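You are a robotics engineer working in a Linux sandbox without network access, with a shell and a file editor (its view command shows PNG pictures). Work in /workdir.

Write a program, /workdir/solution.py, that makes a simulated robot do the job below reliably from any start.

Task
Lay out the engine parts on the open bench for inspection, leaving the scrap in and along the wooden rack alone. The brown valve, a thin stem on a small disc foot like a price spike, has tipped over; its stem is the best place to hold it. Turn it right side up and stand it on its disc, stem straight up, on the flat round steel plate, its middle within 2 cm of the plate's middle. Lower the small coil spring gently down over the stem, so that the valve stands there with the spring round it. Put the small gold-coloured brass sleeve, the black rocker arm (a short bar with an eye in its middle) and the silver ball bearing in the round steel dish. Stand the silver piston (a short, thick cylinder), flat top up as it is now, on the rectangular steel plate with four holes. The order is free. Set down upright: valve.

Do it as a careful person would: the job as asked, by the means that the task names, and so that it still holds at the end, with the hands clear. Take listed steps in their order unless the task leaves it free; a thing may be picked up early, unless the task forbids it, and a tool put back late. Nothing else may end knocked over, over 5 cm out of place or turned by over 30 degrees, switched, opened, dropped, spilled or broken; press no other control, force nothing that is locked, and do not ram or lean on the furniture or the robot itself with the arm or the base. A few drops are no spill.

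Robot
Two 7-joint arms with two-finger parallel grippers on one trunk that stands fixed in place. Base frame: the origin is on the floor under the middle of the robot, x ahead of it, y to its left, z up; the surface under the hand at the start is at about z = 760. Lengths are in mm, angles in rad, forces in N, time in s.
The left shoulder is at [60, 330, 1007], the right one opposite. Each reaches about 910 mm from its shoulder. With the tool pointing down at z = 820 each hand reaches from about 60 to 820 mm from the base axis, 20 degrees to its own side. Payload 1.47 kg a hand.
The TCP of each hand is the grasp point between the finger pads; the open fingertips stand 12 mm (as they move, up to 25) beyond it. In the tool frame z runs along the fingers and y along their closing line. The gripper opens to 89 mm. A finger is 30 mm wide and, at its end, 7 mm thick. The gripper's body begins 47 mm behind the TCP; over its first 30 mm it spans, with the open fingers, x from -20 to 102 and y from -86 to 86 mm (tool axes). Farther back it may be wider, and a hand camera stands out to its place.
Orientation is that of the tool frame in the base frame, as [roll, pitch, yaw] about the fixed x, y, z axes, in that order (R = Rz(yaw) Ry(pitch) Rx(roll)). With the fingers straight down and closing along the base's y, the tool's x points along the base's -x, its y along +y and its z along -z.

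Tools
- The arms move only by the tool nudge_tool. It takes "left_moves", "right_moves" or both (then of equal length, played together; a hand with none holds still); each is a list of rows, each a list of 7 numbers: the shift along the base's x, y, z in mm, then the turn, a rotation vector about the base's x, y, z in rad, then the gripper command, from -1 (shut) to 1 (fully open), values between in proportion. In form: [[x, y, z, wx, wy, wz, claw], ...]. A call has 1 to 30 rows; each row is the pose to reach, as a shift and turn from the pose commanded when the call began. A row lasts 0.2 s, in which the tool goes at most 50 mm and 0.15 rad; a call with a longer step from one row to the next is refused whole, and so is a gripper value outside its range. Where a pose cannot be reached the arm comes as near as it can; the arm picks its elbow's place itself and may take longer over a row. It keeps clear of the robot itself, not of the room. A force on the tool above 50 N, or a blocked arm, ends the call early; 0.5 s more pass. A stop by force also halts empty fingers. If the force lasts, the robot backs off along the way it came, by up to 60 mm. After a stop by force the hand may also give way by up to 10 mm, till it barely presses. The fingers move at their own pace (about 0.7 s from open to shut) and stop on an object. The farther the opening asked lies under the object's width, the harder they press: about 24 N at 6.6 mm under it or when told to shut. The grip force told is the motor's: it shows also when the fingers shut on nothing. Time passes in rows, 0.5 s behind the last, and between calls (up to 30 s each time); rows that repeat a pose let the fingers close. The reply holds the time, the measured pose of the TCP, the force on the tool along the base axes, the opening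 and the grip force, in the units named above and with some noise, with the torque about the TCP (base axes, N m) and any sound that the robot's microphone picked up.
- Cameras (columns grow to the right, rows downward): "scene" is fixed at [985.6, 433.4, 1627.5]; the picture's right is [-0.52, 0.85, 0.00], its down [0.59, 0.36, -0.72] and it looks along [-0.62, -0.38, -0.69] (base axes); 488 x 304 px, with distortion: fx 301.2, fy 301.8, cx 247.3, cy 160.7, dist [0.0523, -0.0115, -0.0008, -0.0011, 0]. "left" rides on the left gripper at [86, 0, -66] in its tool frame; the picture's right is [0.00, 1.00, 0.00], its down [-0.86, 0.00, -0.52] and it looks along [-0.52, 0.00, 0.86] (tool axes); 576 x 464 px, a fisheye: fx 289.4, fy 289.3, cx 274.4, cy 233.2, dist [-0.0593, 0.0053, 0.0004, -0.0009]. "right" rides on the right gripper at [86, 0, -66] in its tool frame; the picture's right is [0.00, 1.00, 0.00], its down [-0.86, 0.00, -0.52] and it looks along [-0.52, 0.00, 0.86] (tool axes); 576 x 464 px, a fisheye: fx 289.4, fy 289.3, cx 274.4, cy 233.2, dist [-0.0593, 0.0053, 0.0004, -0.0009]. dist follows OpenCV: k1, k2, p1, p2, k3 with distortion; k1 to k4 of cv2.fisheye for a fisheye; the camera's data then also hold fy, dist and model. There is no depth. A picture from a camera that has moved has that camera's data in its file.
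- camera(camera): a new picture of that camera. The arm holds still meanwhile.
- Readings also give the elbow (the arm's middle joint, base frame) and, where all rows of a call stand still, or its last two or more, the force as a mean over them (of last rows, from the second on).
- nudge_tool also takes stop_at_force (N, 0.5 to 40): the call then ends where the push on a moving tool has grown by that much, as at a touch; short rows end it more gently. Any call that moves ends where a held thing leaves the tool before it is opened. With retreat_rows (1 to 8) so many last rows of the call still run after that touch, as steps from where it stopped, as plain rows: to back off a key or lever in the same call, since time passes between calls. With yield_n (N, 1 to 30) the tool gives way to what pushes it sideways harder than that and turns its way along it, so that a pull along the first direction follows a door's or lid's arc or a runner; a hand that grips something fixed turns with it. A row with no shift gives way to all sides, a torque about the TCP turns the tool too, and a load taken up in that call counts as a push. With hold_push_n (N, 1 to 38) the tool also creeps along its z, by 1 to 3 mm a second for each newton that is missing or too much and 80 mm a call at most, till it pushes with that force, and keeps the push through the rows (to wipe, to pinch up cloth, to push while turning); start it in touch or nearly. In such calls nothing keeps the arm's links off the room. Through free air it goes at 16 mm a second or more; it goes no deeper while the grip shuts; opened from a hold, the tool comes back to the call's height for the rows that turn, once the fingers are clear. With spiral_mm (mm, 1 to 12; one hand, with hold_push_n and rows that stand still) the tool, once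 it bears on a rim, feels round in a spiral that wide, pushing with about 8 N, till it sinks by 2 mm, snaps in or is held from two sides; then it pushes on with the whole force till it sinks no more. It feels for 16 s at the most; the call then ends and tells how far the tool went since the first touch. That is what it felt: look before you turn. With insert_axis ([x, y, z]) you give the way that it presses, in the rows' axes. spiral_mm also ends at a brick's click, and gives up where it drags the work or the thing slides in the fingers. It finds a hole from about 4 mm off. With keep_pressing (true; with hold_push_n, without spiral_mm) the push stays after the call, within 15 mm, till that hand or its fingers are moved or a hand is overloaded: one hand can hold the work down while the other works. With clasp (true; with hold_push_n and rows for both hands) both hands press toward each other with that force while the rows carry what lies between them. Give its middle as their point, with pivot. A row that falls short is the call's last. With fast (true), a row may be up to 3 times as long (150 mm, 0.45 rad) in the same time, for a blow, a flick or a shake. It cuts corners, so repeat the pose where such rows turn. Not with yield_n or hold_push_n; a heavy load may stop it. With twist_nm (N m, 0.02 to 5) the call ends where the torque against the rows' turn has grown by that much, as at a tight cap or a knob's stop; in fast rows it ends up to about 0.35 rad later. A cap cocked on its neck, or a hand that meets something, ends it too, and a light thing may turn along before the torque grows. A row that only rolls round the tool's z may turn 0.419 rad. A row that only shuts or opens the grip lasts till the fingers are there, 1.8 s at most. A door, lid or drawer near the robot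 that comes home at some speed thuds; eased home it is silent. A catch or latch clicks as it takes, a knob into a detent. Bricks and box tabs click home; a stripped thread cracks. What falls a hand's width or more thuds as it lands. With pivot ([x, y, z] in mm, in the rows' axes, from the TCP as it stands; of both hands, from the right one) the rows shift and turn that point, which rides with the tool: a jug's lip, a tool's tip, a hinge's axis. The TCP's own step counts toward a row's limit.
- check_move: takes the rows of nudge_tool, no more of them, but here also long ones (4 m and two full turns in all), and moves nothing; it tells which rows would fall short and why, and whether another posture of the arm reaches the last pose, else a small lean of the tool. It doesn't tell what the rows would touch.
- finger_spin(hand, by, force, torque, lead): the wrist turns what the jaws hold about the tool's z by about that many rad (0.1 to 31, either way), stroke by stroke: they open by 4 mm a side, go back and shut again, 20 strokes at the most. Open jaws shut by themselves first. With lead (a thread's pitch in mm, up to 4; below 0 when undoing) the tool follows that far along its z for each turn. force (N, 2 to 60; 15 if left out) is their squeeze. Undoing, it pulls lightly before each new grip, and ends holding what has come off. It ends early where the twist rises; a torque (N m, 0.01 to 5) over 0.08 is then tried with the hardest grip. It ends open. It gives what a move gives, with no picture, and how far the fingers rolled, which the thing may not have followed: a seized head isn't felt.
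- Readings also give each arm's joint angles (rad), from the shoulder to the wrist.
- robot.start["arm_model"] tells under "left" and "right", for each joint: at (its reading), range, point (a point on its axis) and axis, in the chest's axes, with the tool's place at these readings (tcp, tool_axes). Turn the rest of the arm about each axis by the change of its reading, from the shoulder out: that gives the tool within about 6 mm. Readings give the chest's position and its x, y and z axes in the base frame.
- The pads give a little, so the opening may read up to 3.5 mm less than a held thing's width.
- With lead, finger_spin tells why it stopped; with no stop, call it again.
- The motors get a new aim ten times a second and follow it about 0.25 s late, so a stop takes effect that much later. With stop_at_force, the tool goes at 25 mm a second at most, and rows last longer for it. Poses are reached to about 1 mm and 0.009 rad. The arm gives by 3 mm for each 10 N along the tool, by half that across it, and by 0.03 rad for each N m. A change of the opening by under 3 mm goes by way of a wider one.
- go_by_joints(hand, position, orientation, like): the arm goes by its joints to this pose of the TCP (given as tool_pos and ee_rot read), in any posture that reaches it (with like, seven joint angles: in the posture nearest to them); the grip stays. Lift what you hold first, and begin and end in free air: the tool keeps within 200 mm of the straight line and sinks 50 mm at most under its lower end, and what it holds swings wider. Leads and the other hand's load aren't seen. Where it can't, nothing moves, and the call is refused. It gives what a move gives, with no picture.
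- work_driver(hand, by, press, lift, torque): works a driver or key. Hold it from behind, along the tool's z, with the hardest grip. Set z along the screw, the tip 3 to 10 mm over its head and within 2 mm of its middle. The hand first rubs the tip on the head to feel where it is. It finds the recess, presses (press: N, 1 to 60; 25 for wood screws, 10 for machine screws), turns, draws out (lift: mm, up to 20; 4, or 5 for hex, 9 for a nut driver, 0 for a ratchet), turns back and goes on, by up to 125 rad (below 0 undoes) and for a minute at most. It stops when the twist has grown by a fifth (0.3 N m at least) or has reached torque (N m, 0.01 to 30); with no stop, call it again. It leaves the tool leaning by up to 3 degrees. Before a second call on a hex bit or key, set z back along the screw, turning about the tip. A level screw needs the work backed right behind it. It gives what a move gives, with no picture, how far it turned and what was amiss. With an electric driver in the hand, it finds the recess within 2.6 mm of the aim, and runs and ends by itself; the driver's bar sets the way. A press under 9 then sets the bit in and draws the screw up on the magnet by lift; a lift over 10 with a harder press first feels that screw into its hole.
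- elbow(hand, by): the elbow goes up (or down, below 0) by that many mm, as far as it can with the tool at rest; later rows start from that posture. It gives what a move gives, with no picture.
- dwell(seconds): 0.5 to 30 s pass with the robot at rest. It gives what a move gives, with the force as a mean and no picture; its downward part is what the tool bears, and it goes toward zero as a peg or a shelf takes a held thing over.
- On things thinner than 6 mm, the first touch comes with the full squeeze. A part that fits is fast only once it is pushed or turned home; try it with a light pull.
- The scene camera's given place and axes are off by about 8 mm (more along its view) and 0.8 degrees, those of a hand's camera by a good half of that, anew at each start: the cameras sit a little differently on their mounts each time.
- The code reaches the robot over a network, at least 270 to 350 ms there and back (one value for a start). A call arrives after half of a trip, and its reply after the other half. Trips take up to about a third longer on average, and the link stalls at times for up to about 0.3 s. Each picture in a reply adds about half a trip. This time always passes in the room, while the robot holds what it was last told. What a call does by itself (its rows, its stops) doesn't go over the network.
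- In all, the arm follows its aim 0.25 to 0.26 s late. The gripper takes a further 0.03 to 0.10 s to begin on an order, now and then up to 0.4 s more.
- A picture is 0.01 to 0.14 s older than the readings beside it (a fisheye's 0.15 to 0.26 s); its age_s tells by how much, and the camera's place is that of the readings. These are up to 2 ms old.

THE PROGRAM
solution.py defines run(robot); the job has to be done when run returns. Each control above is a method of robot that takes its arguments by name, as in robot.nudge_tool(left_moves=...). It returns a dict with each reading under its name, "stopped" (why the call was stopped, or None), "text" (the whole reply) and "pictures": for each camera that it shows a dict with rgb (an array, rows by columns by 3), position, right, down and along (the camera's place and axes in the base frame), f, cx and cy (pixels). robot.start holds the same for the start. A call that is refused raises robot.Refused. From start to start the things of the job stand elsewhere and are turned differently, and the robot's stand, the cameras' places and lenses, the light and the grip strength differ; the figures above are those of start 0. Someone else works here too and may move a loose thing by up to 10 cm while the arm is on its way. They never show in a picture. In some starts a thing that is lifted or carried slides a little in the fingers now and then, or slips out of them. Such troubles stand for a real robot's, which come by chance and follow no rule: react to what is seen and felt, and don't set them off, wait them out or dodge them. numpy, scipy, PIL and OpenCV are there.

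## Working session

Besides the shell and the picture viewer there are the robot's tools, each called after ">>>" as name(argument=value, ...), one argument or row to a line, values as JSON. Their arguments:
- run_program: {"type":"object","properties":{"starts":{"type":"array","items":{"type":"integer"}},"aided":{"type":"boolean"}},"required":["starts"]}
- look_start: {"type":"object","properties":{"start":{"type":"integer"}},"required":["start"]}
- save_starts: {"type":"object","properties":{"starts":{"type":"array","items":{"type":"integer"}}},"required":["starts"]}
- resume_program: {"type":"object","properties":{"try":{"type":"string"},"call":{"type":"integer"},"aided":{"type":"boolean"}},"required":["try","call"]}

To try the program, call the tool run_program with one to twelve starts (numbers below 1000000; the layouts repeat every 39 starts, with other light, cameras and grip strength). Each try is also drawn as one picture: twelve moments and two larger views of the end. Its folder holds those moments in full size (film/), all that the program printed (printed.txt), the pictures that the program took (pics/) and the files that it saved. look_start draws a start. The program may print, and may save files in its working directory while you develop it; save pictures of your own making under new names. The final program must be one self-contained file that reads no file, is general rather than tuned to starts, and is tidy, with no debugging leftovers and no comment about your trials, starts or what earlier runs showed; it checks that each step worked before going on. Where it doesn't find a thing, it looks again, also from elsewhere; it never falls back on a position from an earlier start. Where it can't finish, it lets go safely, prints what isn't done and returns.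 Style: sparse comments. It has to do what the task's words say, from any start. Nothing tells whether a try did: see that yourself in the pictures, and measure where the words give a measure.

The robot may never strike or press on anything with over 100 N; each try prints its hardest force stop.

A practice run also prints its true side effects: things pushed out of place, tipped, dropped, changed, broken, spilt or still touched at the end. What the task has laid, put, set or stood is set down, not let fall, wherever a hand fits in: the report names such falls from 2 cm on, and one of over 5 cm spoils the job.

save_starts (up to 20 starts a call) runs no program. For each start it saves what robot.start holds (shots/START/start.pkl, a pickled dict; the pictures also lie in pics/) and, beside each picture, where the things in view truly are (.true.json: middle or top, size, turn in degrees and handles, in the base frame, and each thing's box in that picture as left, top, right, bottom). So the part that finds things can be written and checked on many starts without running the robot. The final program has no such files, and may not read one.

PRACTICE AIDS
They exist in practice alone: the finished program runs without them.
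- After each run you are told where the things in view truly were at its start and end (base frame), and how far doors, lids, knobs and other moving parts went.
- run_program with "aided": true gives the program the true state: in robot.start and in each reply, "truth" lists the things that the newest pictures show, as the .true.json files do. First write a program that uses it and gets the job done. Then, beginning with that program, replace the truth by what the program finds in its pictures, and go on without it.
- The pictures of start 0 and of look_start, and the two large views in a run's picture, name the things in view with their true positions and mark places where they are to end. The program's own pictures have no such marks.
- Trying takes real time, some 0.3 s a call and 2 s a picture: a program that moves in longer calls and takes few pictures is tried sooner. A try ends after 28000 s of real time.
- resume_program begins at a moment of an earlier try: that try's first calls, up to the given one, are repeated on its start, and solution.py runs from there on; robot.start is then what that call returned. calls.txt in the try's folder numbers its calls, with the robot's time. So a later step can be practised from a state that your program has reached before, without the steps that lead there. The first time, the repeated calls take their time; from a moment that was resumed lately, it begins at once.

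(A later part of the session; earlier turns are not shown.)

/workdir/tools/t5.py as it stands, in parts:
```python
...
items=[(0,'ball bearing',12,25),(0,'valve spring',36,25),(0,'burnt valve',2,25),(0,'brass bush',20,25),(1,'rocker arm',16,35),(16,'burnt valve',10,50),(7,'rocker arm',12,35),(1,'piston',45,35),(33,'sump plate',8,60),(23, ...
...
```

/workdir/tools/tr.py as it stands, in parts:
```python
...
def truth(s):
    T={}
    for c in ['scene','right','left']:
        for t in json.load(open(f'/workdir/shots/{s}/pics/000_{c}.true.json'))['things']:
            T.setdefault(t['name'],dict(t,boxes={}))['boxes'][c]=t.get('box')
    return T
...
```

```bash
cd /workdir && ls -la . tools view runs | head -120 && cat tools/vis0.py
```

```text
.:
total 44
drwxr-xr-x  8 agent agent 4096 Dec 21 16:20 .
drwxr-xr-x 22 root  root  4096 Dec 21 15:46 ..
-rw-r--r--  1 agent agent 3189 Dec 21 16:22 mounts.pkl
drwxr-xr-x  2 agent agent 4096 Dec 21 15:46 pics
drwxr-xr-x 24 agent agent 4096 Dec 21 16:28 runs
drwxr-xr-x 42 agent agent 4096 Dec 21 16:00 shots
-rw-r--r--  1 agent agent 6491 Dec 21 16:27 solution.py
drwxr-xr-x  3 agent agent 4096 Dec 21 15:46 start0
drwxr-xr-x  2 agent agent 4096 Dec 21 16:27 tools
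drwxr-xr-x  2 agent agent 4096 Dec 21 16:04 view

runs:
total 96
drwxr-xr-x 24 agent agent 4096 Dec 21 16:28 .
drwxr-xr-x  8 agent agent 4096 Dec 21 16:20 ..
drwxr-xr-x  4 agent agent 4096 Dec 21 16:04 003_start0
drwxr-xr-x  4 agent agent 4096 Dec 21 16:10 004_start0
drwxr-xr-x  4 agent agent 4096 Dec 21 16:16 005_start0
drwxr-xr-x  4 agent agent 4096 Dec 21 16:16 005_start1
drwxr-xr-x  4 agent agent 4096 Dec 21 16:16 005_start13
drwxr-xr-x  4 agent agent 4096 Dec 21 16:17 005_start16
drwxr-xr-x  4 agent agent 4096 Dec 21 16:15 005_start18
drwxr-xr-x  4 agent agent 4096 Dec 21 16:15 005_start23
drwxr-xr-x  4 agent agent 4096 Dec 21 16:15 005_start27
drwxr-xr-x  4 agent agent 4096 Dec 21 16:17 005_start29
drwxr-xr-x  4 agent agent 4096 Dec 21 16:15 005_start33
drwxr-xr-x  4 agent agent 4096 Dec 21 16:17 005_start35
drwxr-xr-x  4 agent agent 4096 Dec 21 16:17 005_start6
drwxr-xr-x  4 agent agent 4096 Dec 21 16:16 005_start7
drwxr-xr-x  4 agent agent 4096 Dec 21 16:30 006_start0
drwxr-xr-x  4 agent agent 4096 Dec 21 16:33 006_start10
drwxr-xr-x  4 agent agent 4096 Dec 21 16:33 006_start2
drwxr-xr-x  4 agent agent 4096 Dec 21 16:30 006_start3
drwxr-xr-x  4 agent agent 4096 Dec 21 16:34 006_start4
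drwxr-xr-x  4 agent agent 4096 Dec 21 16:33 006_start5
drwxr-xr-x  4 agent agent 4096 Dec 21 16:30 006_start8
drwxr-xr-x  4 agent agent 4096 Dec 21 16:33 006_start9

tools:
total 72
drwxr-xr-x 2 agent agent 4096 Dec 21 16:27 .
drwxr-xr-x 8 agent agent 4096 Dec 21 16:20 ..
-rw-r--r-- 1 agent agent 6491 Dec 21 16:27 aided1.py
-rw-r--r-- 1 agent agent 2023 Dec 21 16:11 base.py
-rw-r--r-- 1 agent agent  582 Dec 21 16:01 crops.py
-rw-r--r-- 1 agent agent  405 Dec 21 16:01 mont.py
-rw-r--r-- 1 agent agent  492 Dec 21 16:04 sheet.py
-rw-r--r-- 1 agent agent  553 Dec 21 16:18 t1.py
-rw-r--r-- 1 agent agent  280 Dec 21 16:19 t2.py
-rw-r--r-- 1 agent agent  878 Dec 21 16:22 t3.py
-rw-r--r-- 1 agent agent  346 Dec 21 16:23 t4.py
-rw-r--r-- 1 agent agent 1029 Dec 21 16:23 t5.py
-rw-r--r-- 1 agent agent  344 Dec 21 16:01 tr.py
-rw-r--r-- 1 agent agent 5133 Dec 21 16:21 vis0.py
-rw-r--r-- 1 agent agent 5133 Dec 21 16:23 vis0b.py

view:
total 6448
drwxr-xr-x 2 agent agent    4096 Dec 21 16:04 .
drwxr-xr-x 8 agent agent    4096 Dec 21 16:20 ..
-rw-r--r-- 1 agent agent 1228668 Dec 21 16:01 crops.png
-rw-r--r-- 1 agent agent 2235187 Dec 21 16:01 m_right.png
-rw-r--r-- 1 agent agent 1379076 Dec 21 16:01 m_scene.png
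-rw-r--r-- 1 agent agent 1748684 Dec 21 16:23 s.png
import numpy as np, cv2, pickle, time
from scipy.spatial.transform import Rotation as Rot
from scipy.optimize import least_squares
BENCH=760.0
class View:
    def __init__(s,hand,pic,opening,mounts):
        s.hand=hand; s.rgb=np.asarray(pic['rgb']); s.mounts=mounts; s.opening=opening
        s.p0=np.array(pic['position'],float)
        s.R0=Rot.from_matrix(np.array([pic['right'],pic['down'],pic['along']],float).T).as_matrix()
        s.f=np.array([pic['f'],pic.get('fy',pic['f'])]); s.c=np.array([pic['cx'],pic['cy']]); s.k=np.array(pic['dist'],float)[:4]
        s.log=np.log(s.rgb.astype(np.float32)+12)
    def pose(s,m=None):
        m=s.mounts[s.hand] if m is None else m
        return s.p0+s.R0@m[:3], s.R0@Rot.from_rotvec(m[3:6]).as_matrix()
    def lens(s,q):
        r=np.hypot(q[...,0],q[...,1])+1e-9; t=np.arctan2(r,q[...,2]); t2=t*t; f,c,k=s.intr()
        d=t*(1+t2*(k[0]+t2*(k[1]+t2*(k[2]+t2*k[3]))))
        return q[...,:2]*(d/r)[...,None]*f+c, t
    def intr(s,m=None):
        m=s.mounts[s.hand] if m is None else m
        return s.f*(1+m[6]),s.c+m[7:9],s.k+[m[9],0,0,0]
    def project(s,P):
        p,R=s.pose(); return s.lens((P-p)@R)
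    def rays(s,uv,m=None):
        f,c,k=s.intr(m); x=(uv-c)/f; d=np.linalg.norm(x,axis=-1)+1e-12; t=d.copy()
        for _ in range(8):
            t2=t*t; t=d/(1+t2*(k[0]+t2*(k[1]+t2*(k[2]+t2*k[3]))))
        return np.concatenate([x*(np.sin(t)/d)[...,None],np.cos(t)[...,None]],-1)
def load(path):
    L=pickle.load(open(path,'rb')); M={'left':np.zeros(10),'right':np.zeros(10)}; V=[]; last=None
    for tag,r in L:
        if 'left_opening' in r: last=r
        for h,p in r.get('pictures',{}).items():
            if h!='scene':
                v=View(h,p,last[h+'_opening'],M); v.tag=tag; v.truth={t['name']:t for t in r.get('truth',[])}; v.reading=last; V.append(v)
    return V,M
def tip_depth(o): return np.interp(o,[0,18,31,45,58,71,89],[24.6,25.3,25.0,23.7,21.7,18.7,12.2])
def crude_mask(v):
    H,W=v.rgb.shape[:2]; m=np.zeros((H,W),np.float32)
    yy,xx=np.mgrid[:H,:W]
    m[(np.hypot(xx-v.c[0],yy-v.c[1])<280)&(yy<255)]=1
    return m
def ortho(v,img,x0,y0,nx,ny,res,z):
    X,Y=np.meshgrid(x0+res*np.arange(nx,dtype=np.float32),y0+res*np.arange(ny,dtype=np.float32),indexing='ij')
    uv,t=v.project(np.stack([X,Y,X*0+z],-1)); uv=uv.astype(np.float32)
    return [cv2.remap(i,uv[...,0],uv[...,1],cv2.INTER_LINEAR) for i in img]
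def calibrate(V,M,verbose=True):
    x0,y0,res=240,-520,1.5; nx,ny=440,760
    zb=BENCH
    for search in (14,3):
        O=[]
        for v in V:
            g,m=ortho(v,[v.log.mean(2),crude_mask(v)],x0,y0,nx,ny,res,zb)
            hp=cv2.GaussianBlur(g,(0,0),0.8)-cv2.GaussianBlur(g,(0,0),5)
            p,_=v.pose()
            X,Y=np.meshgrid(x0+res*np.arange(nx),y0+res*np.arange(ny),indexing='ij')
            ok=(m>0.99)&(np.hypot(X-p[0],Y-p[1])<1.3*(p[2]-zb))
            O.append((np.tanh(hp/0.04),cv2.erode(ok.astype(np.uint8),np.ones((37,37)))>0))
        H=16; pairs=[]; e=H+search+1
        for i in range(e,nx-e,22):
            for j in range(e,ny-e,22):
                P=np.array([x0+res*i,y0+res*j,zb])
                seen=sorted((k for k in range(len(V)) if O[k][1][i,j]),key=lambda k:np.linalg.norm(V[k].p0-P))
                if len(seen)<2: continue
                a=seen[0]; T=O[a][0][i-H:i+H+1,j-H:j+H+1]
                for b in seen[1:]:
                    r=cv2.matchTemplate(O[b][0][i-H-search:i+H+search+1,j-H-search:j+H+search+1],T,cv2.TM_CCOEFF_NORMED)
                    u,w=np.unravel_index(r.argmax(),r.shape)
                    if r[u,w]<0.5 or min(u,w)==0 or max(u,w)==2*search: continue
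                    cu=r[u-1,w]-2*r[u,w]+r[u+1,w]; cw=r[u,w-1]-2*r[u,w]+r[u,w+1]
                    if max(cu,cw)>-0.04: continue
                    d=np.array([u-search+(r[u-1,w]-r[u+1,w])/(2*cu),w-search+(r[u,w-1]-r[u,w+1])/(2*cw),0])*res
                    pairs.append((a,b,*V[a].project(P)[0],*V[b].project(P+d)[0]))
        A=np.array(pairs); ia,ib=A[:,0].astype(int),A[:,1].astype(int)
        hands=np.array([v.hand for v in V]); SIG=np.array([6,6,6,.015,.015,.015,1e-5,1e-3,1e-3,1e-5])
        def resid(x):
            ms={'left':x[:10],'right':x[10:20]}
            ps=[v.pose(ms[v.hand]) for v in V]; p=np.array([q[0] for q in ps]); R=np.array([q[1] for q in ps])
            def hit(i,uv):
                r=np.zeros((len(i),3))
                for h in ms:
                    sel=hands[i]==h; r[sel]=V[list(hands).index(h)].rays(uv[sel],ms[h])
                d=np.einsum('nij,nj->ni',R[i],r); return p[i,:2]+d[:,:2]*((BENCH-p[i,2])/d[:,2])[:,None]
            return np.r_[(hit(ia,A[:,2:4])-hit(ib,A[:,4:6])).ravel(),x[:20]/np.tile(SIG,2)*0.3]
        x=np.r_[M['left'],M['right'],zb]
        for fs in (3,0.5):
            x=least_squares(resid,x,loss='cauchy',f_scale=fs,x_scale=np.r_[np.tile(SIG,2),5]).x
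        M['left'],M['right'],zb=x[:10],x[10:20],x[20]
        r=resid(x)[:-20]
        if verbose and search==3: print(len(A),'med %.2f'%np.median(np.abs(r)),'z %.2f'%zb,*[' '.join('%.1f'%a for a in M[h]*[1,1,1,1e3,1e3,1e3,1e3,1,1,1e3])+' |' for h in M])
    return zb
```

```bash
cd /workdir && cat tools/aided1.py && cat tools/base.py && cat tools/tr.py tools/sheet.py
```

```text
import numpy as np, pickle, time
from scipy.spatial.transform import Rotation as Rot
DOWN=np.diag([-1.0,1.0,-1.0])
SH={'left':np.array([60,330.]),'right':np.array([60,-330.])}
SG={'left':1,'right':-1}
def tool_rot(yaw,tilt): return Rot.from_euler('ZY',[yaw,tilt]).as_matrix()@DOWN
def depth(o): return np.interp(o,[0,18,31,45,58,71,89],[24.6,25.3,25.0,23.7,21.7,18.7,12.2])
class Lost(Exception): pass
class B:
    def __init__(s,robot):
        s.r=robot; s.last=robot.start; s.claw={'left':1.0,'right':1.0}; s.log=[('start',robot.start)]
        s.at={h:np.r_[robot.start[h+'_tool_pos'],0,0] for h in SH}; s.T={}; s.out=open('notes.txt','w'); s.see(robot.start); s.held=None
    def say(s,*a): print(*a,file=s.out,flush=True)
    def see(s,rep):
        for t in rep.get('truth',[]):
            o=s.T.get(t['name'])
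            if o and t['name']!=getattr(s,'held',None) and np.linalg.norm(np.subtract(o['centre'],t['centre']))>2.5:
                s.say('  MOVED',t['name'],o['centre'],t['centre'],t.get('tilt'),'t',s.last['t'],'L',s.last['left_tool_pos'],'R',s.last['right_tool_pos'])
            s.T[t['name']]=t
    def rec(s,tag,rep):
        s.last=rep; s.log.append((tag,rep)); s.see(rep); return rep
    def go(s,h,g,step=40,tag='go',claw=None,**kw):
        g=np.array(g,float); a=s.at[h]
        n=int(max(1,np.ceil(np.linalg.norm(g[:3]-a[:3])/step),np.ceil(np.linalg.norm(g[3:]-a[3:])/0.135)))
        if n>20:
            s.go(h,(a+g)/2,step,tag,claw,**kw); return s.go(h,g,step,tag,claw,**kw)
        if claw is not None: s.claw[h]=claw
        R0=tool_rot(*a[3:]); rows=[]
        for k in list(range(1,n+1))+[n]:
            q=a+(g-a)*k/n
            rows.append([*map(float,q[:3]-a[:3]),*map(float,Rot.from_matrix(tool_rot(*q[3:])@R0.T).as_rotvec()),s.claw[h]])
        rep=s.rec(tag,s.r.nudge_tool(**{h+'_moves':rows},**kw))
        p=np.array(rep[h+'_tool_pos'])
        if rep['stopped']:
            d=g[:3]-a[:3]; u=(p-a[:3])@d/max(d@d,1e-6); s.at[h]=a+(g-a)*u
        else: s.at[h]=g
        rel=''
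        if s.held:
            t=s.T[s.held]; R=Rot.from_euler('xyz',rep[h+'_ee_rot']).as_matrix(); rel=(np.round(R.T@(t['centre']-p),1),t['tilt'])
        s.say(tag,h,'t',rep['t'],'pos',p,'err',np.round(p-s.at[h][:3],1),'open',rep[h+'_opening'],rep[h+'_grip_force'],'F',rep[h+'_wrist_force'],rel,(rep['stopped'] or '')[:150],rep.get('sound',''))
        return rep
    def cam(s,c,tag='cam'):
        rep=s.r.camera(camera=c); s.log.append((tag,rep)); s.see(rep); return rep
    def save(s):
        pickle.dump(s.log,open('log.pkl','wb'))
W={'ball bearing':(42,12,2),'valve spring':(23,36,12),'burnt valve':(5,70,38),'brass bush':(22,20,3),'piston':(52,45,14),'rocker arm':(22,22,2)}
def claw(o): return float(np.clip(o/44.5-1,-1,1))
def yaw_for(h,p,y):
    d=p[:2]-SH[h]; mid=np.arctan2(d[1],d[0])+SG[h]*2.6
    return mid+(y-mid+np.pi/2)%np.pi-np.pi/2
def best_yaw(b,n,c):
    best=None
    for y in np.arange(0,np.pi,0.1):
        u=np.array([-np.sin(y),np.cos(y)]); cl=99
        for m,t in b.T.items():
            if m!=n and m in list(W)+['steel parts dish']:
                for sg in (1,-1): cl=min(cl,np.linalg.norm(c[:2]+sg*u*(W[n][0]/2+15)-t['centre'][:2])-t['size'][0]/2)
        if best is None or cl>best[0]: best=(cl,y)
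    return best[1]
def transfer(b,h,n,goal,gyaw=None):
    w,ht,tip=W[n]
    for k in range(4):
        t=b.T[n]; c=np.array(t['centre'])
        y=yaw_for(h,c,np.radians(t['yaw']) if n=='rocker arm' else best_yaw(b,n,c))
        b.go(h,[c[0],c[1],885,y,0],claw=claw(w+18),tag='hover '+n); b.cam(h,'hover '+n)
        if np.linalg.norm(c-b.T[n]['centre'])<2: break
    if t['tilt']>20: b.say('TILTED',n,t); return 'tilted'
    foot=t['foot_top_z'][0]
    b.go(h,[c[0],c[1],foot+tip+depth(w),y,0],tag='down',stop_at_force=8); b.cam(h,'at '+n)
    b.held=n
    r=b.go(h,b.at[h],claw=-1.0,tag='close'); r=b.go(h,b.at[h],claw=-1.0,tag='close')
    def chk(r):
        if r[h+'_opening']<w-4 or 'left the' in (r['stopped'] or ''):
            b.say('LOST',n,r['text'].split('\n')[-2:]); b.rec('dwell',b.r.dwell(seconds=2)); b.cam(h,'lost '+n); b.say(b.T[n]); b.held=None
            b.go(h,np.r_[b.at[h][:2],900,b.at[h][3:]],claw=0.3); b.cam(h,'lost '+n); raise Lost
    try:
        chk(r)
        zc=760+85+tip+depth(w)
        chk(b.go(h,[c[0],c[1],zc,y,0],step=20,tag='lift')); b.cam(h,'held '+n)
        for k in range(3):
            g=goal(); y2=yaw_for(h,g,y if gyaw is None else gyaw)
            chk(b.go(h,[g[0],g[1],zc,y2,0],step=30,tag='carry')); b.cam(h,'held '+n)
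            if np.linalg.norm(g-goal())<2: break
        z=g[2]+tip+depth(w)
        r=b.go(h,[g[0],g[1],z+8,y2,0],step=5,tag='lower',stop_at_force=4); chk(r)
        if not r['stopped']: r=b.go(h,[g[0],g[1],z-6,y2,0],step=1.5,tag='touch',stop_at_force=3); chk(r)
        b.say('   contact at',round(r[h+'_tool_pos'][2]-z,1))
    except Lost: return 'lost'
    b.go(h,b.at[h],claw=claw(w+9),tag='open'); b.held=None
    b.go(h,np.r_[b.at[h][:2],885,b.at[h][3:]],step=20,tag='up'); b.cam(h,'placed '+n); b.say('PLACED',b.T[n])
    return 'ok'
def run(robot):
    b=B(robot)
    def park(h): b.go(h,[260,470*SG[h],1080,2.6*SG[h],0])
    park('left'); park('right')
    C=lambda n,d,z:(lambda: np.r_[np.array(b.T[n]['centre'][:2])+d,z])
    jobs=[('burnt valve',C('thrust plate',0,766),None),('rocker arm',C('steel parts dish',[21,0],763),np.pi/2),('ball bearing',C('steel parts dish',[-11,15],763),0.94+np.pi/2*1),('brass bush',C('steel parts dish',[-14,-24],763),-0.9),('piston',C('sump plate',0,768),None),('valve spring',C('burnt valve',0,770),None)]
    cur=None
    for n,goal,gy in jobs:
        for k in range(4):
            c=np.array(b.T[n]['centre']); g=goal()
            far={h:max(np.linalg.norm(c[:2]-SH[h]),np.linalg.norm(g[:2]-SH[h])) for h in SH}
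            h=min(far,key=far.get); gg=goal
            if far[h]>700:
                h=min(SH,key=lambda h:np.linalg.norm(c[:2]-SH[h]))
                if np.linalg.norm(c[:2]-SH[h])>700 or min(np.linalg.norm(g[:2]-SH[h]) for h in SH)>700: break
                spots=[np.array([x,y,760.]) for x in range(340,500,20) for y in range(-120,120,20)]
                sp=max(spots,key=lambda p:min(np.linalg.norm(p[:2]-t['centre'][:2])-t['size'][0]/2 for t in b.T.values())); gg=lambda:sp
            if cur and cur!=h: park(cur)
            cur=h; b.say('=====',n,h)
            res=transfer(b,h,n,gg,gy)
            if res=='tilted' or (res=='ok' and gg is goal): break
    park(cur); b.save()
import numpy as np, pickle, time
from scipy.spatial.transform import Rotation as Rot
DOWN=np.diag([-1.0,1.0,-1.0])
SH={'left':np.array([60,330.]),'right':np.array([60,-330.])}
SG={'left':1,'right':-1}
def tool_rot(yaw,tilt): return Rot.from_euler('ZY',[yaw,tilt]).as_matrix()@DOWN
class B:
    def __init__(s,robot):
        s.r=robot; s.last=robot.start; s.claw={'left':1.0,'right':1.0}; s.log=[('start',robot.start)]
        s.ang={h:np.zeros(2) for h in SH}
    def pose(s,h):
        return np.array(s.last[h+'_tool_pos'],float), Rot.from_euler('xyz',s.last[h+'_ee_rot']).as_matrix()
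    def rec(s,tag,rep):
        s.last=rep; s.log.append((tag,rep)); return rep
    def go(s,goals,step=45,tag='go',hold=1,**kw):
        n=1
        for h,g in goals.items():
            p0,R0=s.pose(h)
            n=max(n,np.ceil(np.linalg.norm(np.array(g[:3])-p0)/step),np.ceil(np.linalg.norm(np.array(g[3:5])-s.ang[h])/0.135))
        n=int(n)
        if n>20:
            s.go({h:(np.r_[s.pose(h)[0],s.ang[h]]+np.array(g[:5]))/2 for h,g in goals.items()},step,tag,0)
            return s.go(goals,step,tag,hold,**kw)
        mv={}
        for h,g in goals.items():
            p0,R0=s.pose(h); a=np.r_[p0,s.ang[h]]; rows=[]
            if len(g)>5: s.claw[h]=g[5]
            for k in list(range(1,n+1))+[n]*hold:
                q=a+(np.array(g[:5])-a)*k/n
                rows.append([*map(float,q[:3]-p0),*map(float,Rot.from_matrix(tool_rot(*q[3:])@R0.T).as_rotvec()),s.claw[h]])
            mv[h+'_moves']=rows; s.ang[h]=np.array(g[3:5],float)
        rep=s.rec(tag,s.r.nudge_tool(**mv,**kw))
        for h,g in goals.items():
            p1,R1=s.pose(h)
            print(tag,h,np.round(g,2),'err',np.round(p1-g[:3],1),np.round(Rot.from_matrix(R1@tool_rot(*g[3:5]).T).as_rotvec(),3),rep['stopped'],'t',rep['t'],'q7',rep[h+'_joint angles'][6])
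        return rep
    def cam(s,c,tag='cam'):
        rep=s.r.camera(camera=c); s.log.append((tag,rep)); return rep
    def save(s):
        pickle.dump(s.log,open('log.pkl','wb'))
import json,glob,pickle
def truth(s):
    T={}
    for c in ['scene','right','left']:
        for t in json.load(open(f'/workdir/shots/{s}/pics/000_{c}.true.json'))['things']:
            T.setdefault(t['name'],dict(t,boxes={}))['boxes'][c]=t.get('box')
    return T
def start(s): return pickle.load(open(f'/workdir/shots/{s}/start.pkl','rb'))
import sys, cv2, numpy as np
out=sys.argv[1]; cols=int(sys.argv[2]); fs=sys.argv[3:]
ims=[cv2.imread(f) for f in fs]
H=max(i.shape[0] for i in ims); W=max(i.shape[1] for i in ims)
T=[]
for f,i in zip(fs,ims):
    t=np.zeros((H,W,3),np.uint8); t[:i.shape[0],:i.shape[1]]=i
    cv2.putText(t,f.split('/')[-1][:-4],(2,14),0,0.5,(0,255,255),1); T.append(t)
while len(T)%cols: T.append(np.zeros((H,W,3),np.uint8))
cv2.imwrite(out,np.vstack([np.hstack(T[i:i+cols]) for i in range(0,len(T),cols)]))
```

```bash
cd /workdir && ls runs/005_start0/pics | head -60; cat tools/t3.py tools/t5.py; python3 -c "
import sys; sys.path.insert(0,'tools')
from tr import *
import json
T=truth(0)
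for k,v in T.items(): print(json.dumps(v))
"
```

```text
000_left.json
000_left.png
000_right.json
000_right.png
000_scene.json
000_scene.png
002_left.json
002_left.png
003_right.json
003_right.png
006_left.json
006_left.png
007_right.json
007_right.png
009_left.json
009_left.png
010_right.json
010_right.png
013_left.json
013_left.png
014_right.json
014_right.png
016_left.json
016_left.png
017_right.json
017_right.png
020_left.json
020_left.png
021_right.json
021_right.png
025_right.json
025_right.png
027_right.json
027_right.png
030_right.json
030_right.png
032_right.json
032_right.png
040_left.json
040_left.png
042_left.json
042_left.png
045_left.json
045_left.png
047_left.json
047_left.png
050_left.json
050_left.png
import sys,glob; sys.path.insert(0,'/workdir/tools')
from vis0 import *
C=pickle.load(open('mounts.pkl','rb'))
HT={'ball bearing':12,'valve spring':36,'burnt valve':2,'brass bush':20,'thrust plate':6,'piston':45,'sump plate':8,'steel parts dish':26,'rocker arm':20}
rows=[]
for f in [f'runs/005_start{s}/log.pkl' for s in sys.argv[1:]]:
    V,M=load(f); M.update(C[f]); row=[]
    for v in V:
        if v.tag in HT:
            c=v.truth[v.tag]['centre']; w=70 if v.tag in('sump plate','steel parts dish') else 47.5 if v.tag in ('thrust plate',) else 38
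            res=w/95
            o,=ortho(v,[v.rgb],c[0]-w,c[1]-w,191,191,res,760+HT[v.tag])
            for d in (0,):
                cv2.line(o,(95,92),(95,98),(255,0,0)); cv2.line(o,(92,95),(98,95),(255,0,0))
            row.append(o)
    rows.append(np.hstack(row))
cv2.imwrite('view/s.png',np.vstack(rows)[:,:,::-1])
import sys,glob; sys.path.insert(0,'/workdir/tools')
from vis0 import *
C=pickle.load(open('mounts.pkl','rb'))
items=[(0,'ball bearing',12,25),(0,'valve spring',36,25),(0,'burnt valve',2,25),(0,'brass bush',20,25),(1,'rocker arm',16,35),(16,'burnt valve',10,50),(7,'rocker arm',12,35),(1,'piston',45,35),(33,'sump plate',8,60),(23,'steel parts dish',26,70),(23,'steel parts dish',2,70),(0,'thrust plate',6,50)]
T=[]
for s,n,h,w in items:
    f=f'runs/005_start{s}/log.pkl'; V,M=load(f); M.update(C[f])
    v=[v for v in V if v.tag==n][0]; c=v.truth[n]['centre']; res=w/200
    o,=ortho(v,[v.rgb],c[0]-w,c[1]-w,401,401,res,760+h)
    o=np.clip(o*(150/o.mean()),0,255).astype(np.uint8)
    for k in range(-w//5*5,w+1,5):
        u=int(round(200+k/res)); L=6 if k%10==0 else 3
        cv2.line(o,(u,200-L),(u,200+L),(255,0,0)); cv2.line(o,(200-L,u),(200+L,u),(255,0,0))
    cv2.putText(o,f'{n} h={h}',(2,14),0,0.5,(0,0,255),1); T.append(o)
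cv2.imwrite('view/s.png',np.vstack([np.hstack(T[i:i+4]) for i in range(0,12,4)])[:,:,::-1])
{"name": "burnt valve", "centre": [407.0, -20.0, 795.0], "size": [25.0, 24.0, 70.0], "yaw": -90.0, "tilt": 0, "foot_top_z": [760.0, 830.0], "box": [222, 178, 228, 193], "boxes": {"scene": [222, 178, 228, 193], "right": [293, 131, 308, 149], "left": [164, 194, 180, 215]}}
{"name": "thrust plate", "centre": [318.0, 129.0, 763.0], "size": [80.0, 78.0, 6.0], "yaw": 82.0, "tilt": 0, "foot_top_z": [760.0, 766.0], "box": [261, 183, 282, 200], "boxes": {"scene": [261, 183, 282, 200], "right": [362, 70, 412, 121], "left": [218, 138, 259, 177]}}
{"name": "valve spring", "centre": [437.0, -3.0, 778.0], "size": [23.0, 23.0, 36.0], "yaw": -43.0, "tilt": 0, "foot_top_z": [760.0, 796.0], "box": [221, 190, 227, 201], "boxes": {"scene": [221, 190, 227, 201], "right": [304, 149, 319, 167], "left": [174, 207, 188, 224]}}
{"name": "brass bush", "centre": [395.0, 105.0, 770.0], "size": [22.0, 22.0, 20.0], "yaw": 103.0, "tilt": 0, "foot_top_z": [760.0, 780.0], "box": [252, 197, 259, 206], "boxes": {"scene": [252, 197, 259, 206], "right": [365, 129, 381, 145], "left": [223, 188, 235, 202]}}
{"name": "steel parts dish", "centre": [388.0, 292.0, 773.0], "size": [124.0, 121.0, 26.0], "yaw": 72.0, "tilt": 0, "foot_top_z": [760.0, 786.0], "box": [286, 206, 324, 238], "boxes": {"scene": [286, 206, 324, 238], "right": [429, 108, 489, 181], "left": [289, 164, 350, 221]}}
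{"name": "rocker arm", "centre": [300.0, 411.0, 771.0], "size": [60.0, 22.0, 22.0], "yaw": -44.0, "tilt": 0, "foot_top_z": [760.0, 782.0], "box": [338, 217, 356, 224], "boxes": {"scene": [338, 217, 356, 224], "right": [486, 98, 515, 131], "left": [364, 139, 391, 165]}}
{"name": "piston", "centre": [591.0, 147.0, 782.0], "size": [53.0, 53.0, 45.0], "yaw": -111.0, "tilt": 0, "foot_top_z": [760.0, 805.0], "box": [226, 236, 244, 259], "boxes": {"scene": [226, 236, 244, 259], "right": [366, 221, 398, 256], "left": [240, 258, 265, 288]}}
{"name": "sump plate", "centre": [683.0, 184.0, 764.0], "size": [100.0, 80.0, 8.0], "yaw": 93.0, "tilt": 0, "foot_top_z": [760.0, 768.0], "box": [208, 262, 249, 302], "boxes": {"scene": [208, 262, 249, 302], "right": [363, 252, 408, 285], "left": [248, 282, 288, 307]}}
{"name": "ball bearing", "centre": [498.0, -341.0, 766.0], "size": [42.0, 42.0, 12.0], "yaw": 83.0, "tilt": 0, "foot_top_z": [760.0, 772.0], "box": [139, 167, 151, 177], "boxes": {"scene": [139, 167, 151, 177], "right": [124, 181, 144, 204], "left": [72, 230, 85, 245]}}
```

View /workdir/start0/pics/000_scene.png

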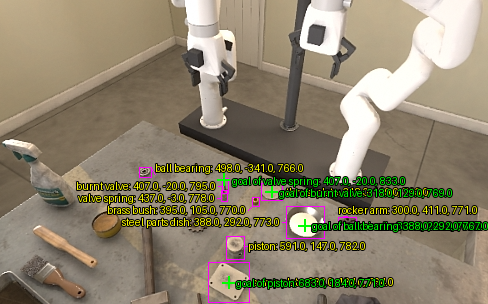

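```bash
cd /workdir && python3 tools/sheet.py view/s.png 3 runs/005_start0/pics/00[2-9]_*.png runs/005_start0/pics/01*.png runs/005_start0/pics/02[01]*.png
```

```text
(no output)
```

View /workdir/view/s.png

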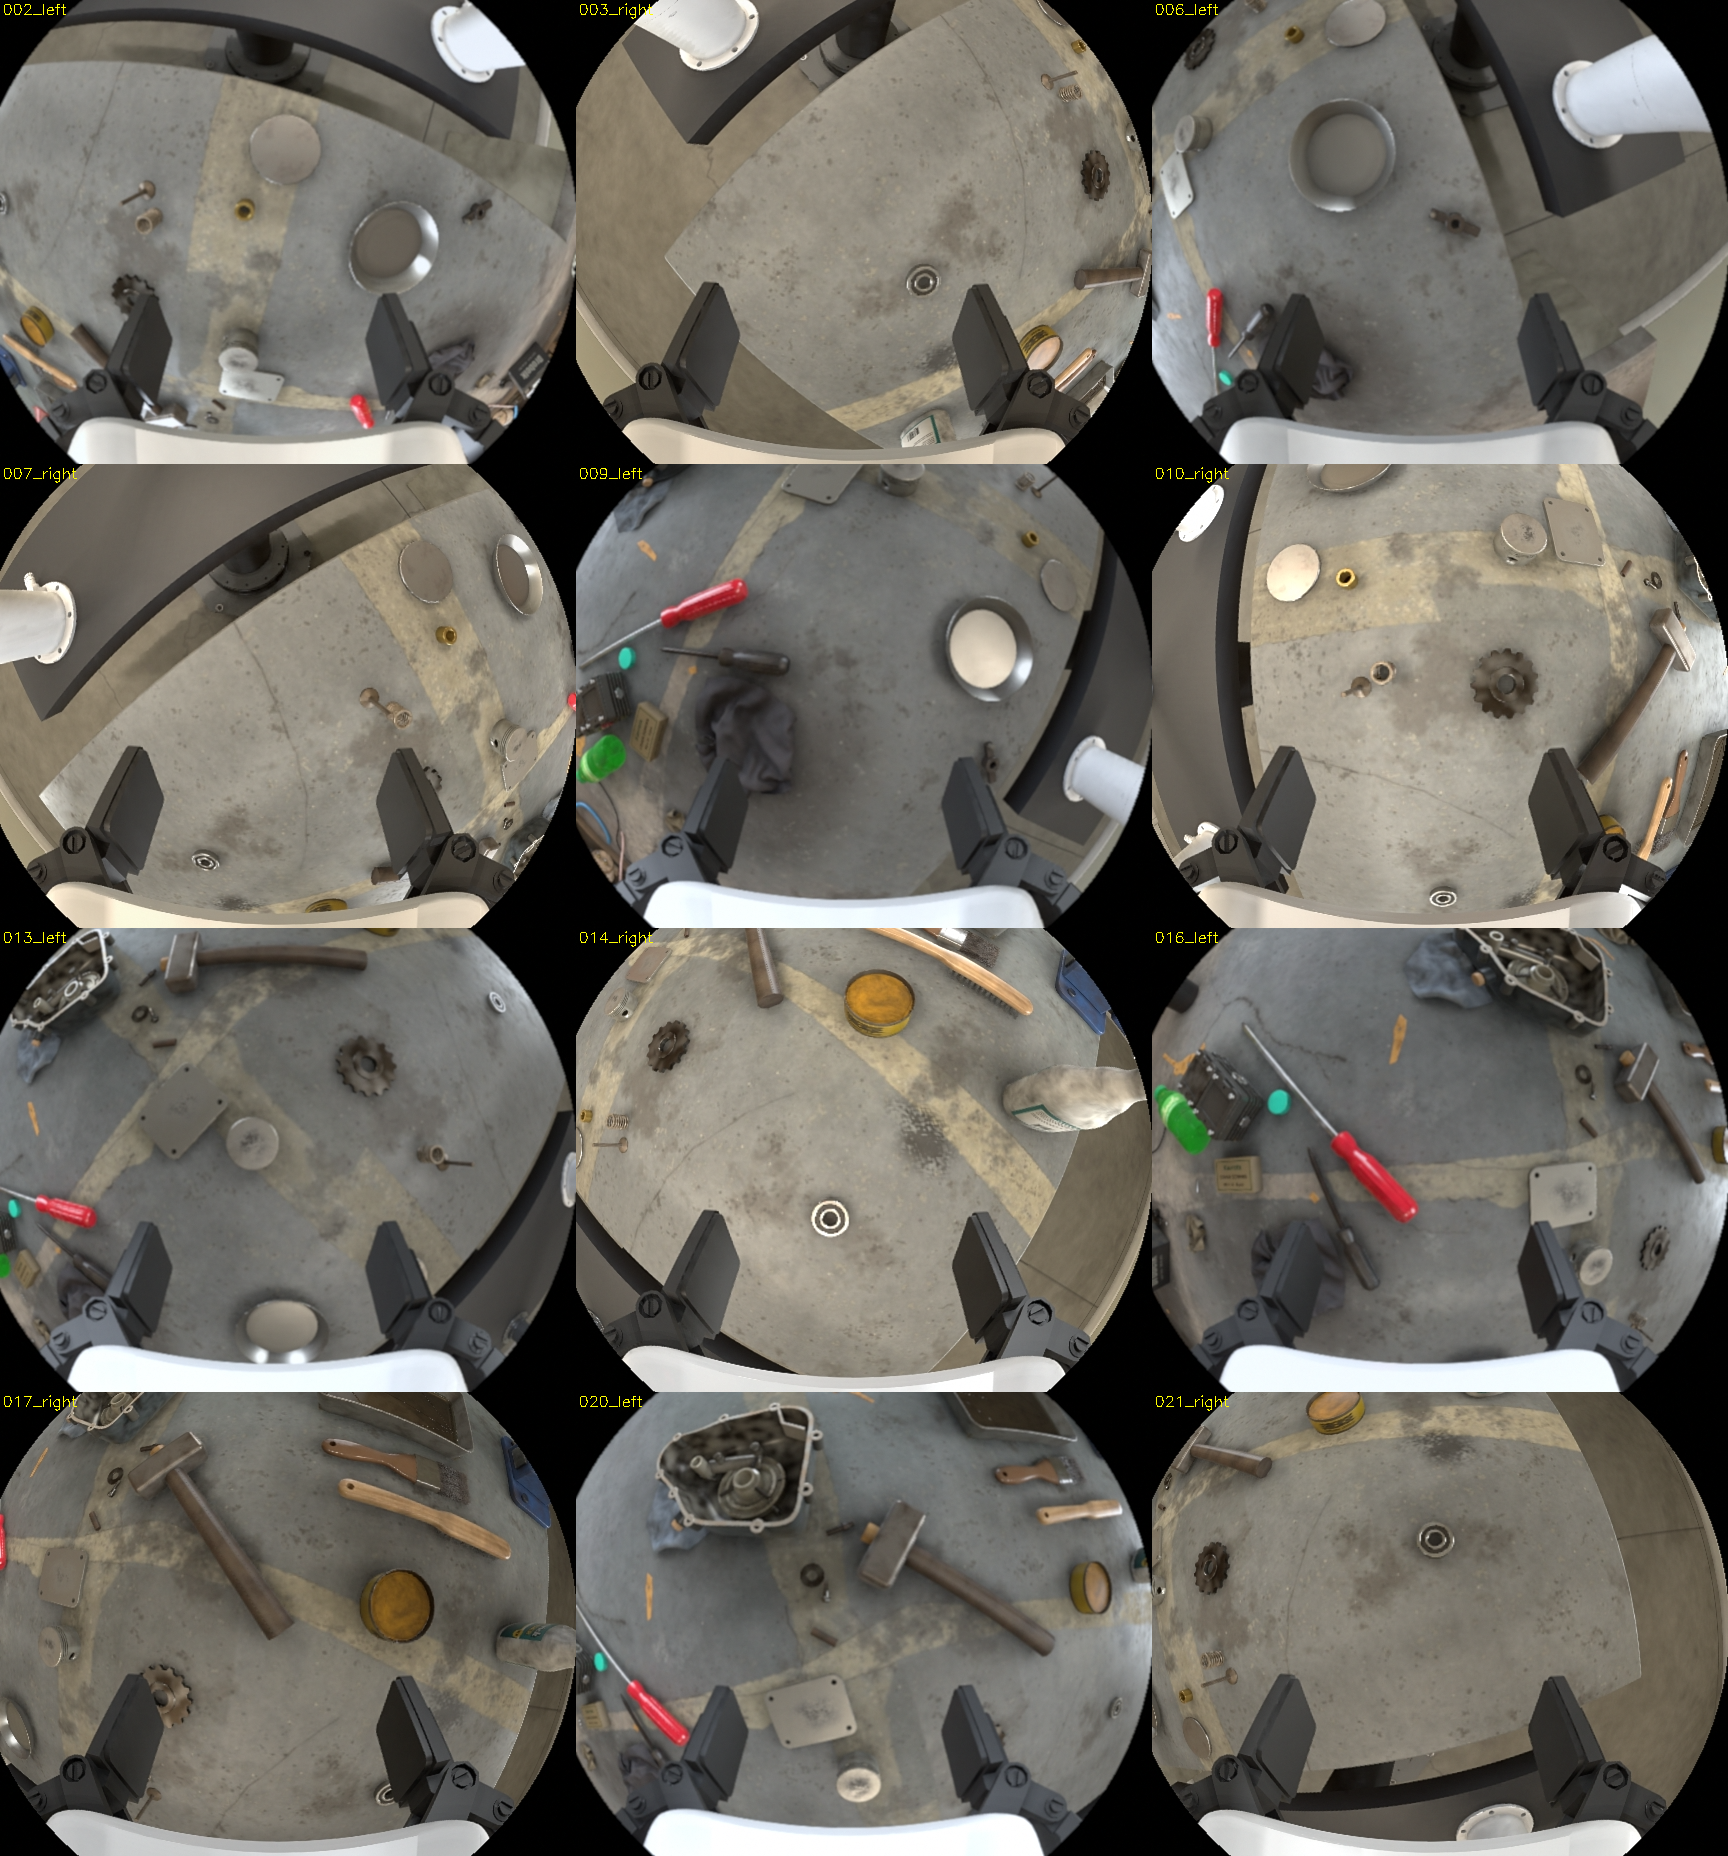

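```bash
cd /workdir && cat > tools/dishopt.py <<'EOF'
import numpy as np, itertools, sys
from scipy.optimize import differential_evolution
def rect(x0,x1,y0,y1,s=3):
    xs=np.linspace(x0,x1,int((x1-x0)/s)+2); ys=np.linspace(y0,y1,int((y1-y0)/s)+2)
    return np.r_[np.c_[xs,xs*0+y0],np.c_[xs,xs*0+y1],np.c_[ys*0+x0,ys],np.c_[ys*0+x1,ys]]
def circ(r): a=np.linspace(0,2*np.pi,40,endpoint=False); return r*np.c_[np.cos(a),np.sin(a)]
OUT={'r':np.r_[circ(11),rect(-30,30,-5,5)],'b':circ(21),'u':circ(10.7)}
HW={'r':11,'b':21,'u':10.7}
def sdf(k,P):
    if k=='r':
        q=np.abs(P)-[30,5]; d=np.linalg.norm(np.maximum(q,0),axis=-1)+np.minimum(q.max(-1),0)
        return np.minimum(d,np.linalg.norm(P,axis=-1)-11)
    return np.linalg.norm(P,axis=-1)-HW[k]
def R(a): return np.array([[np.cos(a),-np.sin(a)],[np.sin(a),np.cos(a)]])
def clear(x,order,tip,show=False):
    ps=dict(zip('rbu',np.r_[x[0],0,x[1:]].reshape(3,3))); c={}
    for i,k in enumerate(order):
        p=ps[k]; O=OUT[k]@R(p[2]).T+p[:2]
        f=rect(-15,15,HW[k],HW[k]+3+7.5); F=np.r_[f,-f]@R(p[2]).T+p[:2]
        c[k+'wall']=48-np.linalg.norm(O,axis=1).max()+1.5
        c[k+'fwall']=48+0.5*tip[k]-np.linalg.norm(F,axis=1).max()+1.5
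        for j in order[:i]:
            q=ps[j]
            c[k+j]=sdf(j,(O-q[:2])@R(q[2])).min(); c[k+'f'+j]=sdf(j,(F-q[:2])@R(q[2])).min()
    if show: print({k:np.round(v,1) for k,v in ps.items()},{k:round(v,1) for k,v in c.items()})
    return min(c.values())
for order in itertools.permutations('rbu'):
    tip={'r':2,'b':2,'u':8}
    r=differential_evolution(lambda x:-clear(x,order,tip),[(0,40),(0,np.pi),(-30,30),(-30,30),(0,np.pi),(-38,38),(-38,38),(0,np.pi)],seed=1,maxiter=150,popsize=12,tol=1e-3,polish=False)
    print(order,round(-r.fun,2)); clear(r.x,order,tip,True)
EOF
time python3 tools/dishopt.py 2>&1 | sed 's/np.float64//g; s/array//g'
```

```text
('r', 'b', 'u') 3.18
{'r': ([23.1,  0. ,  1.6]), 'b': ([-10.2, -11.4,   0.5]), 'u': ([-7.6, 25.9,  1.5])} {'rwall': (7.8), 'rfwall': (3.2), 'bwall': (13.3), 'bfwall': (3.2), 'br': (3.2), 'bfr': (3.2), 'uwall': (11.8), 'ufwall': (3.2), 'ur': (14.1), 'ufr': (3.4), 'ub': (5.7), 'ufb': (3.2)}
('r', 'u', 'b') 5.67
{'r': ([20.7,  0. ,  1.6]), 'b': ([-16.7,  -2.2,   0.1]), 'u': ([-15.4,   0.9,   0.3])} {'rwall': (10.0), 'rfwall': (5.7), 'uwall': (23.4), 'ufwall': (13.8), 'ur': (14.4), 'ufr': (8.3), 'bwall': (11.6), 'bfwall': (5.7), 'br': (5.7), 'bfr': (13.6), 'bu': (6.9), 'bfu': (7.4)}
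('b', 'r', 'u') 2.06
{'r': ([24.4,  0. ,  1.6]), 'b': ([-20.2,   8.1,   2.8]), 'u': ([ -4. , -28.4,   1.7])} {'bwall': (6.7), 'bfwall': (2.1), 'rwall': (7.3), 'rfwall': (2.1), 'rb': (13.4), 'rfb': (2.1), 'uwall': (10.1), 'ufwall': (2.2), 'ub': (8.2), 'ufb': (2.1), 'ur': (13.1), 'ufr': (2.3)}
('b', 'u', 'r') 2.55
{'r': ([24. ,  0. ,  1.6]), 'b': ([-21. ,   2.6,   3. ]), 'u': ([  5.8, -28.7,   1.9])} {'bwall': (7.4), 'bfwall': (2.6), 'uwall': (9.5), 'ufwall': (2.7), 'ub': (9.5), 'ufb': (2.6), 'rwall': (7.7), 'rfwall': (2.6), 'rb': (13.1), 'rfb': (2.5), 'ru': (2.6), 'rfu': (3.0)}
('u', 'r', 'b') 5.67
{'r': ([20.7,  0. ,  1.6]), 'b': ([-16.7,   2.4,   3. ]), 'u': ([-18.8,  -1.1,   2.2])} {'uwall': (20.0), 'ufwall': (8.7), 'rwall': (10.0), 'rfwall': (5.7), 'ru': (17.9), 'rfu': (7.3), 'bwall': (11.6), 'bfwall': (5.7), 'bu': (6.2), 'bfu': (6.5), 'br': (5.7), 'bfr': (13.2)}
('u', 'b', 'r') 2.6
{'r': ([24. ,  0. ,  1.6]), 'b': ([-21.1,   0. ,   3.1]), 'u': ([-22.5,   0.9,   3.1])} {'uwall': (16.3), 'ufwall': (10.2), 'bwall': (7.4), 'bfwall': (2.6), 'bu': (8.6), 'bfu': (9.4), 'rwall': (7.8), 'rfwall': (2.6), 'ru': (24.8), 'rfu': (14.3), 'rb': (13.1), 'rfb': (2.6)}
real	1m42.542s
user	1m42.002s
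sys	0m0.146s
```

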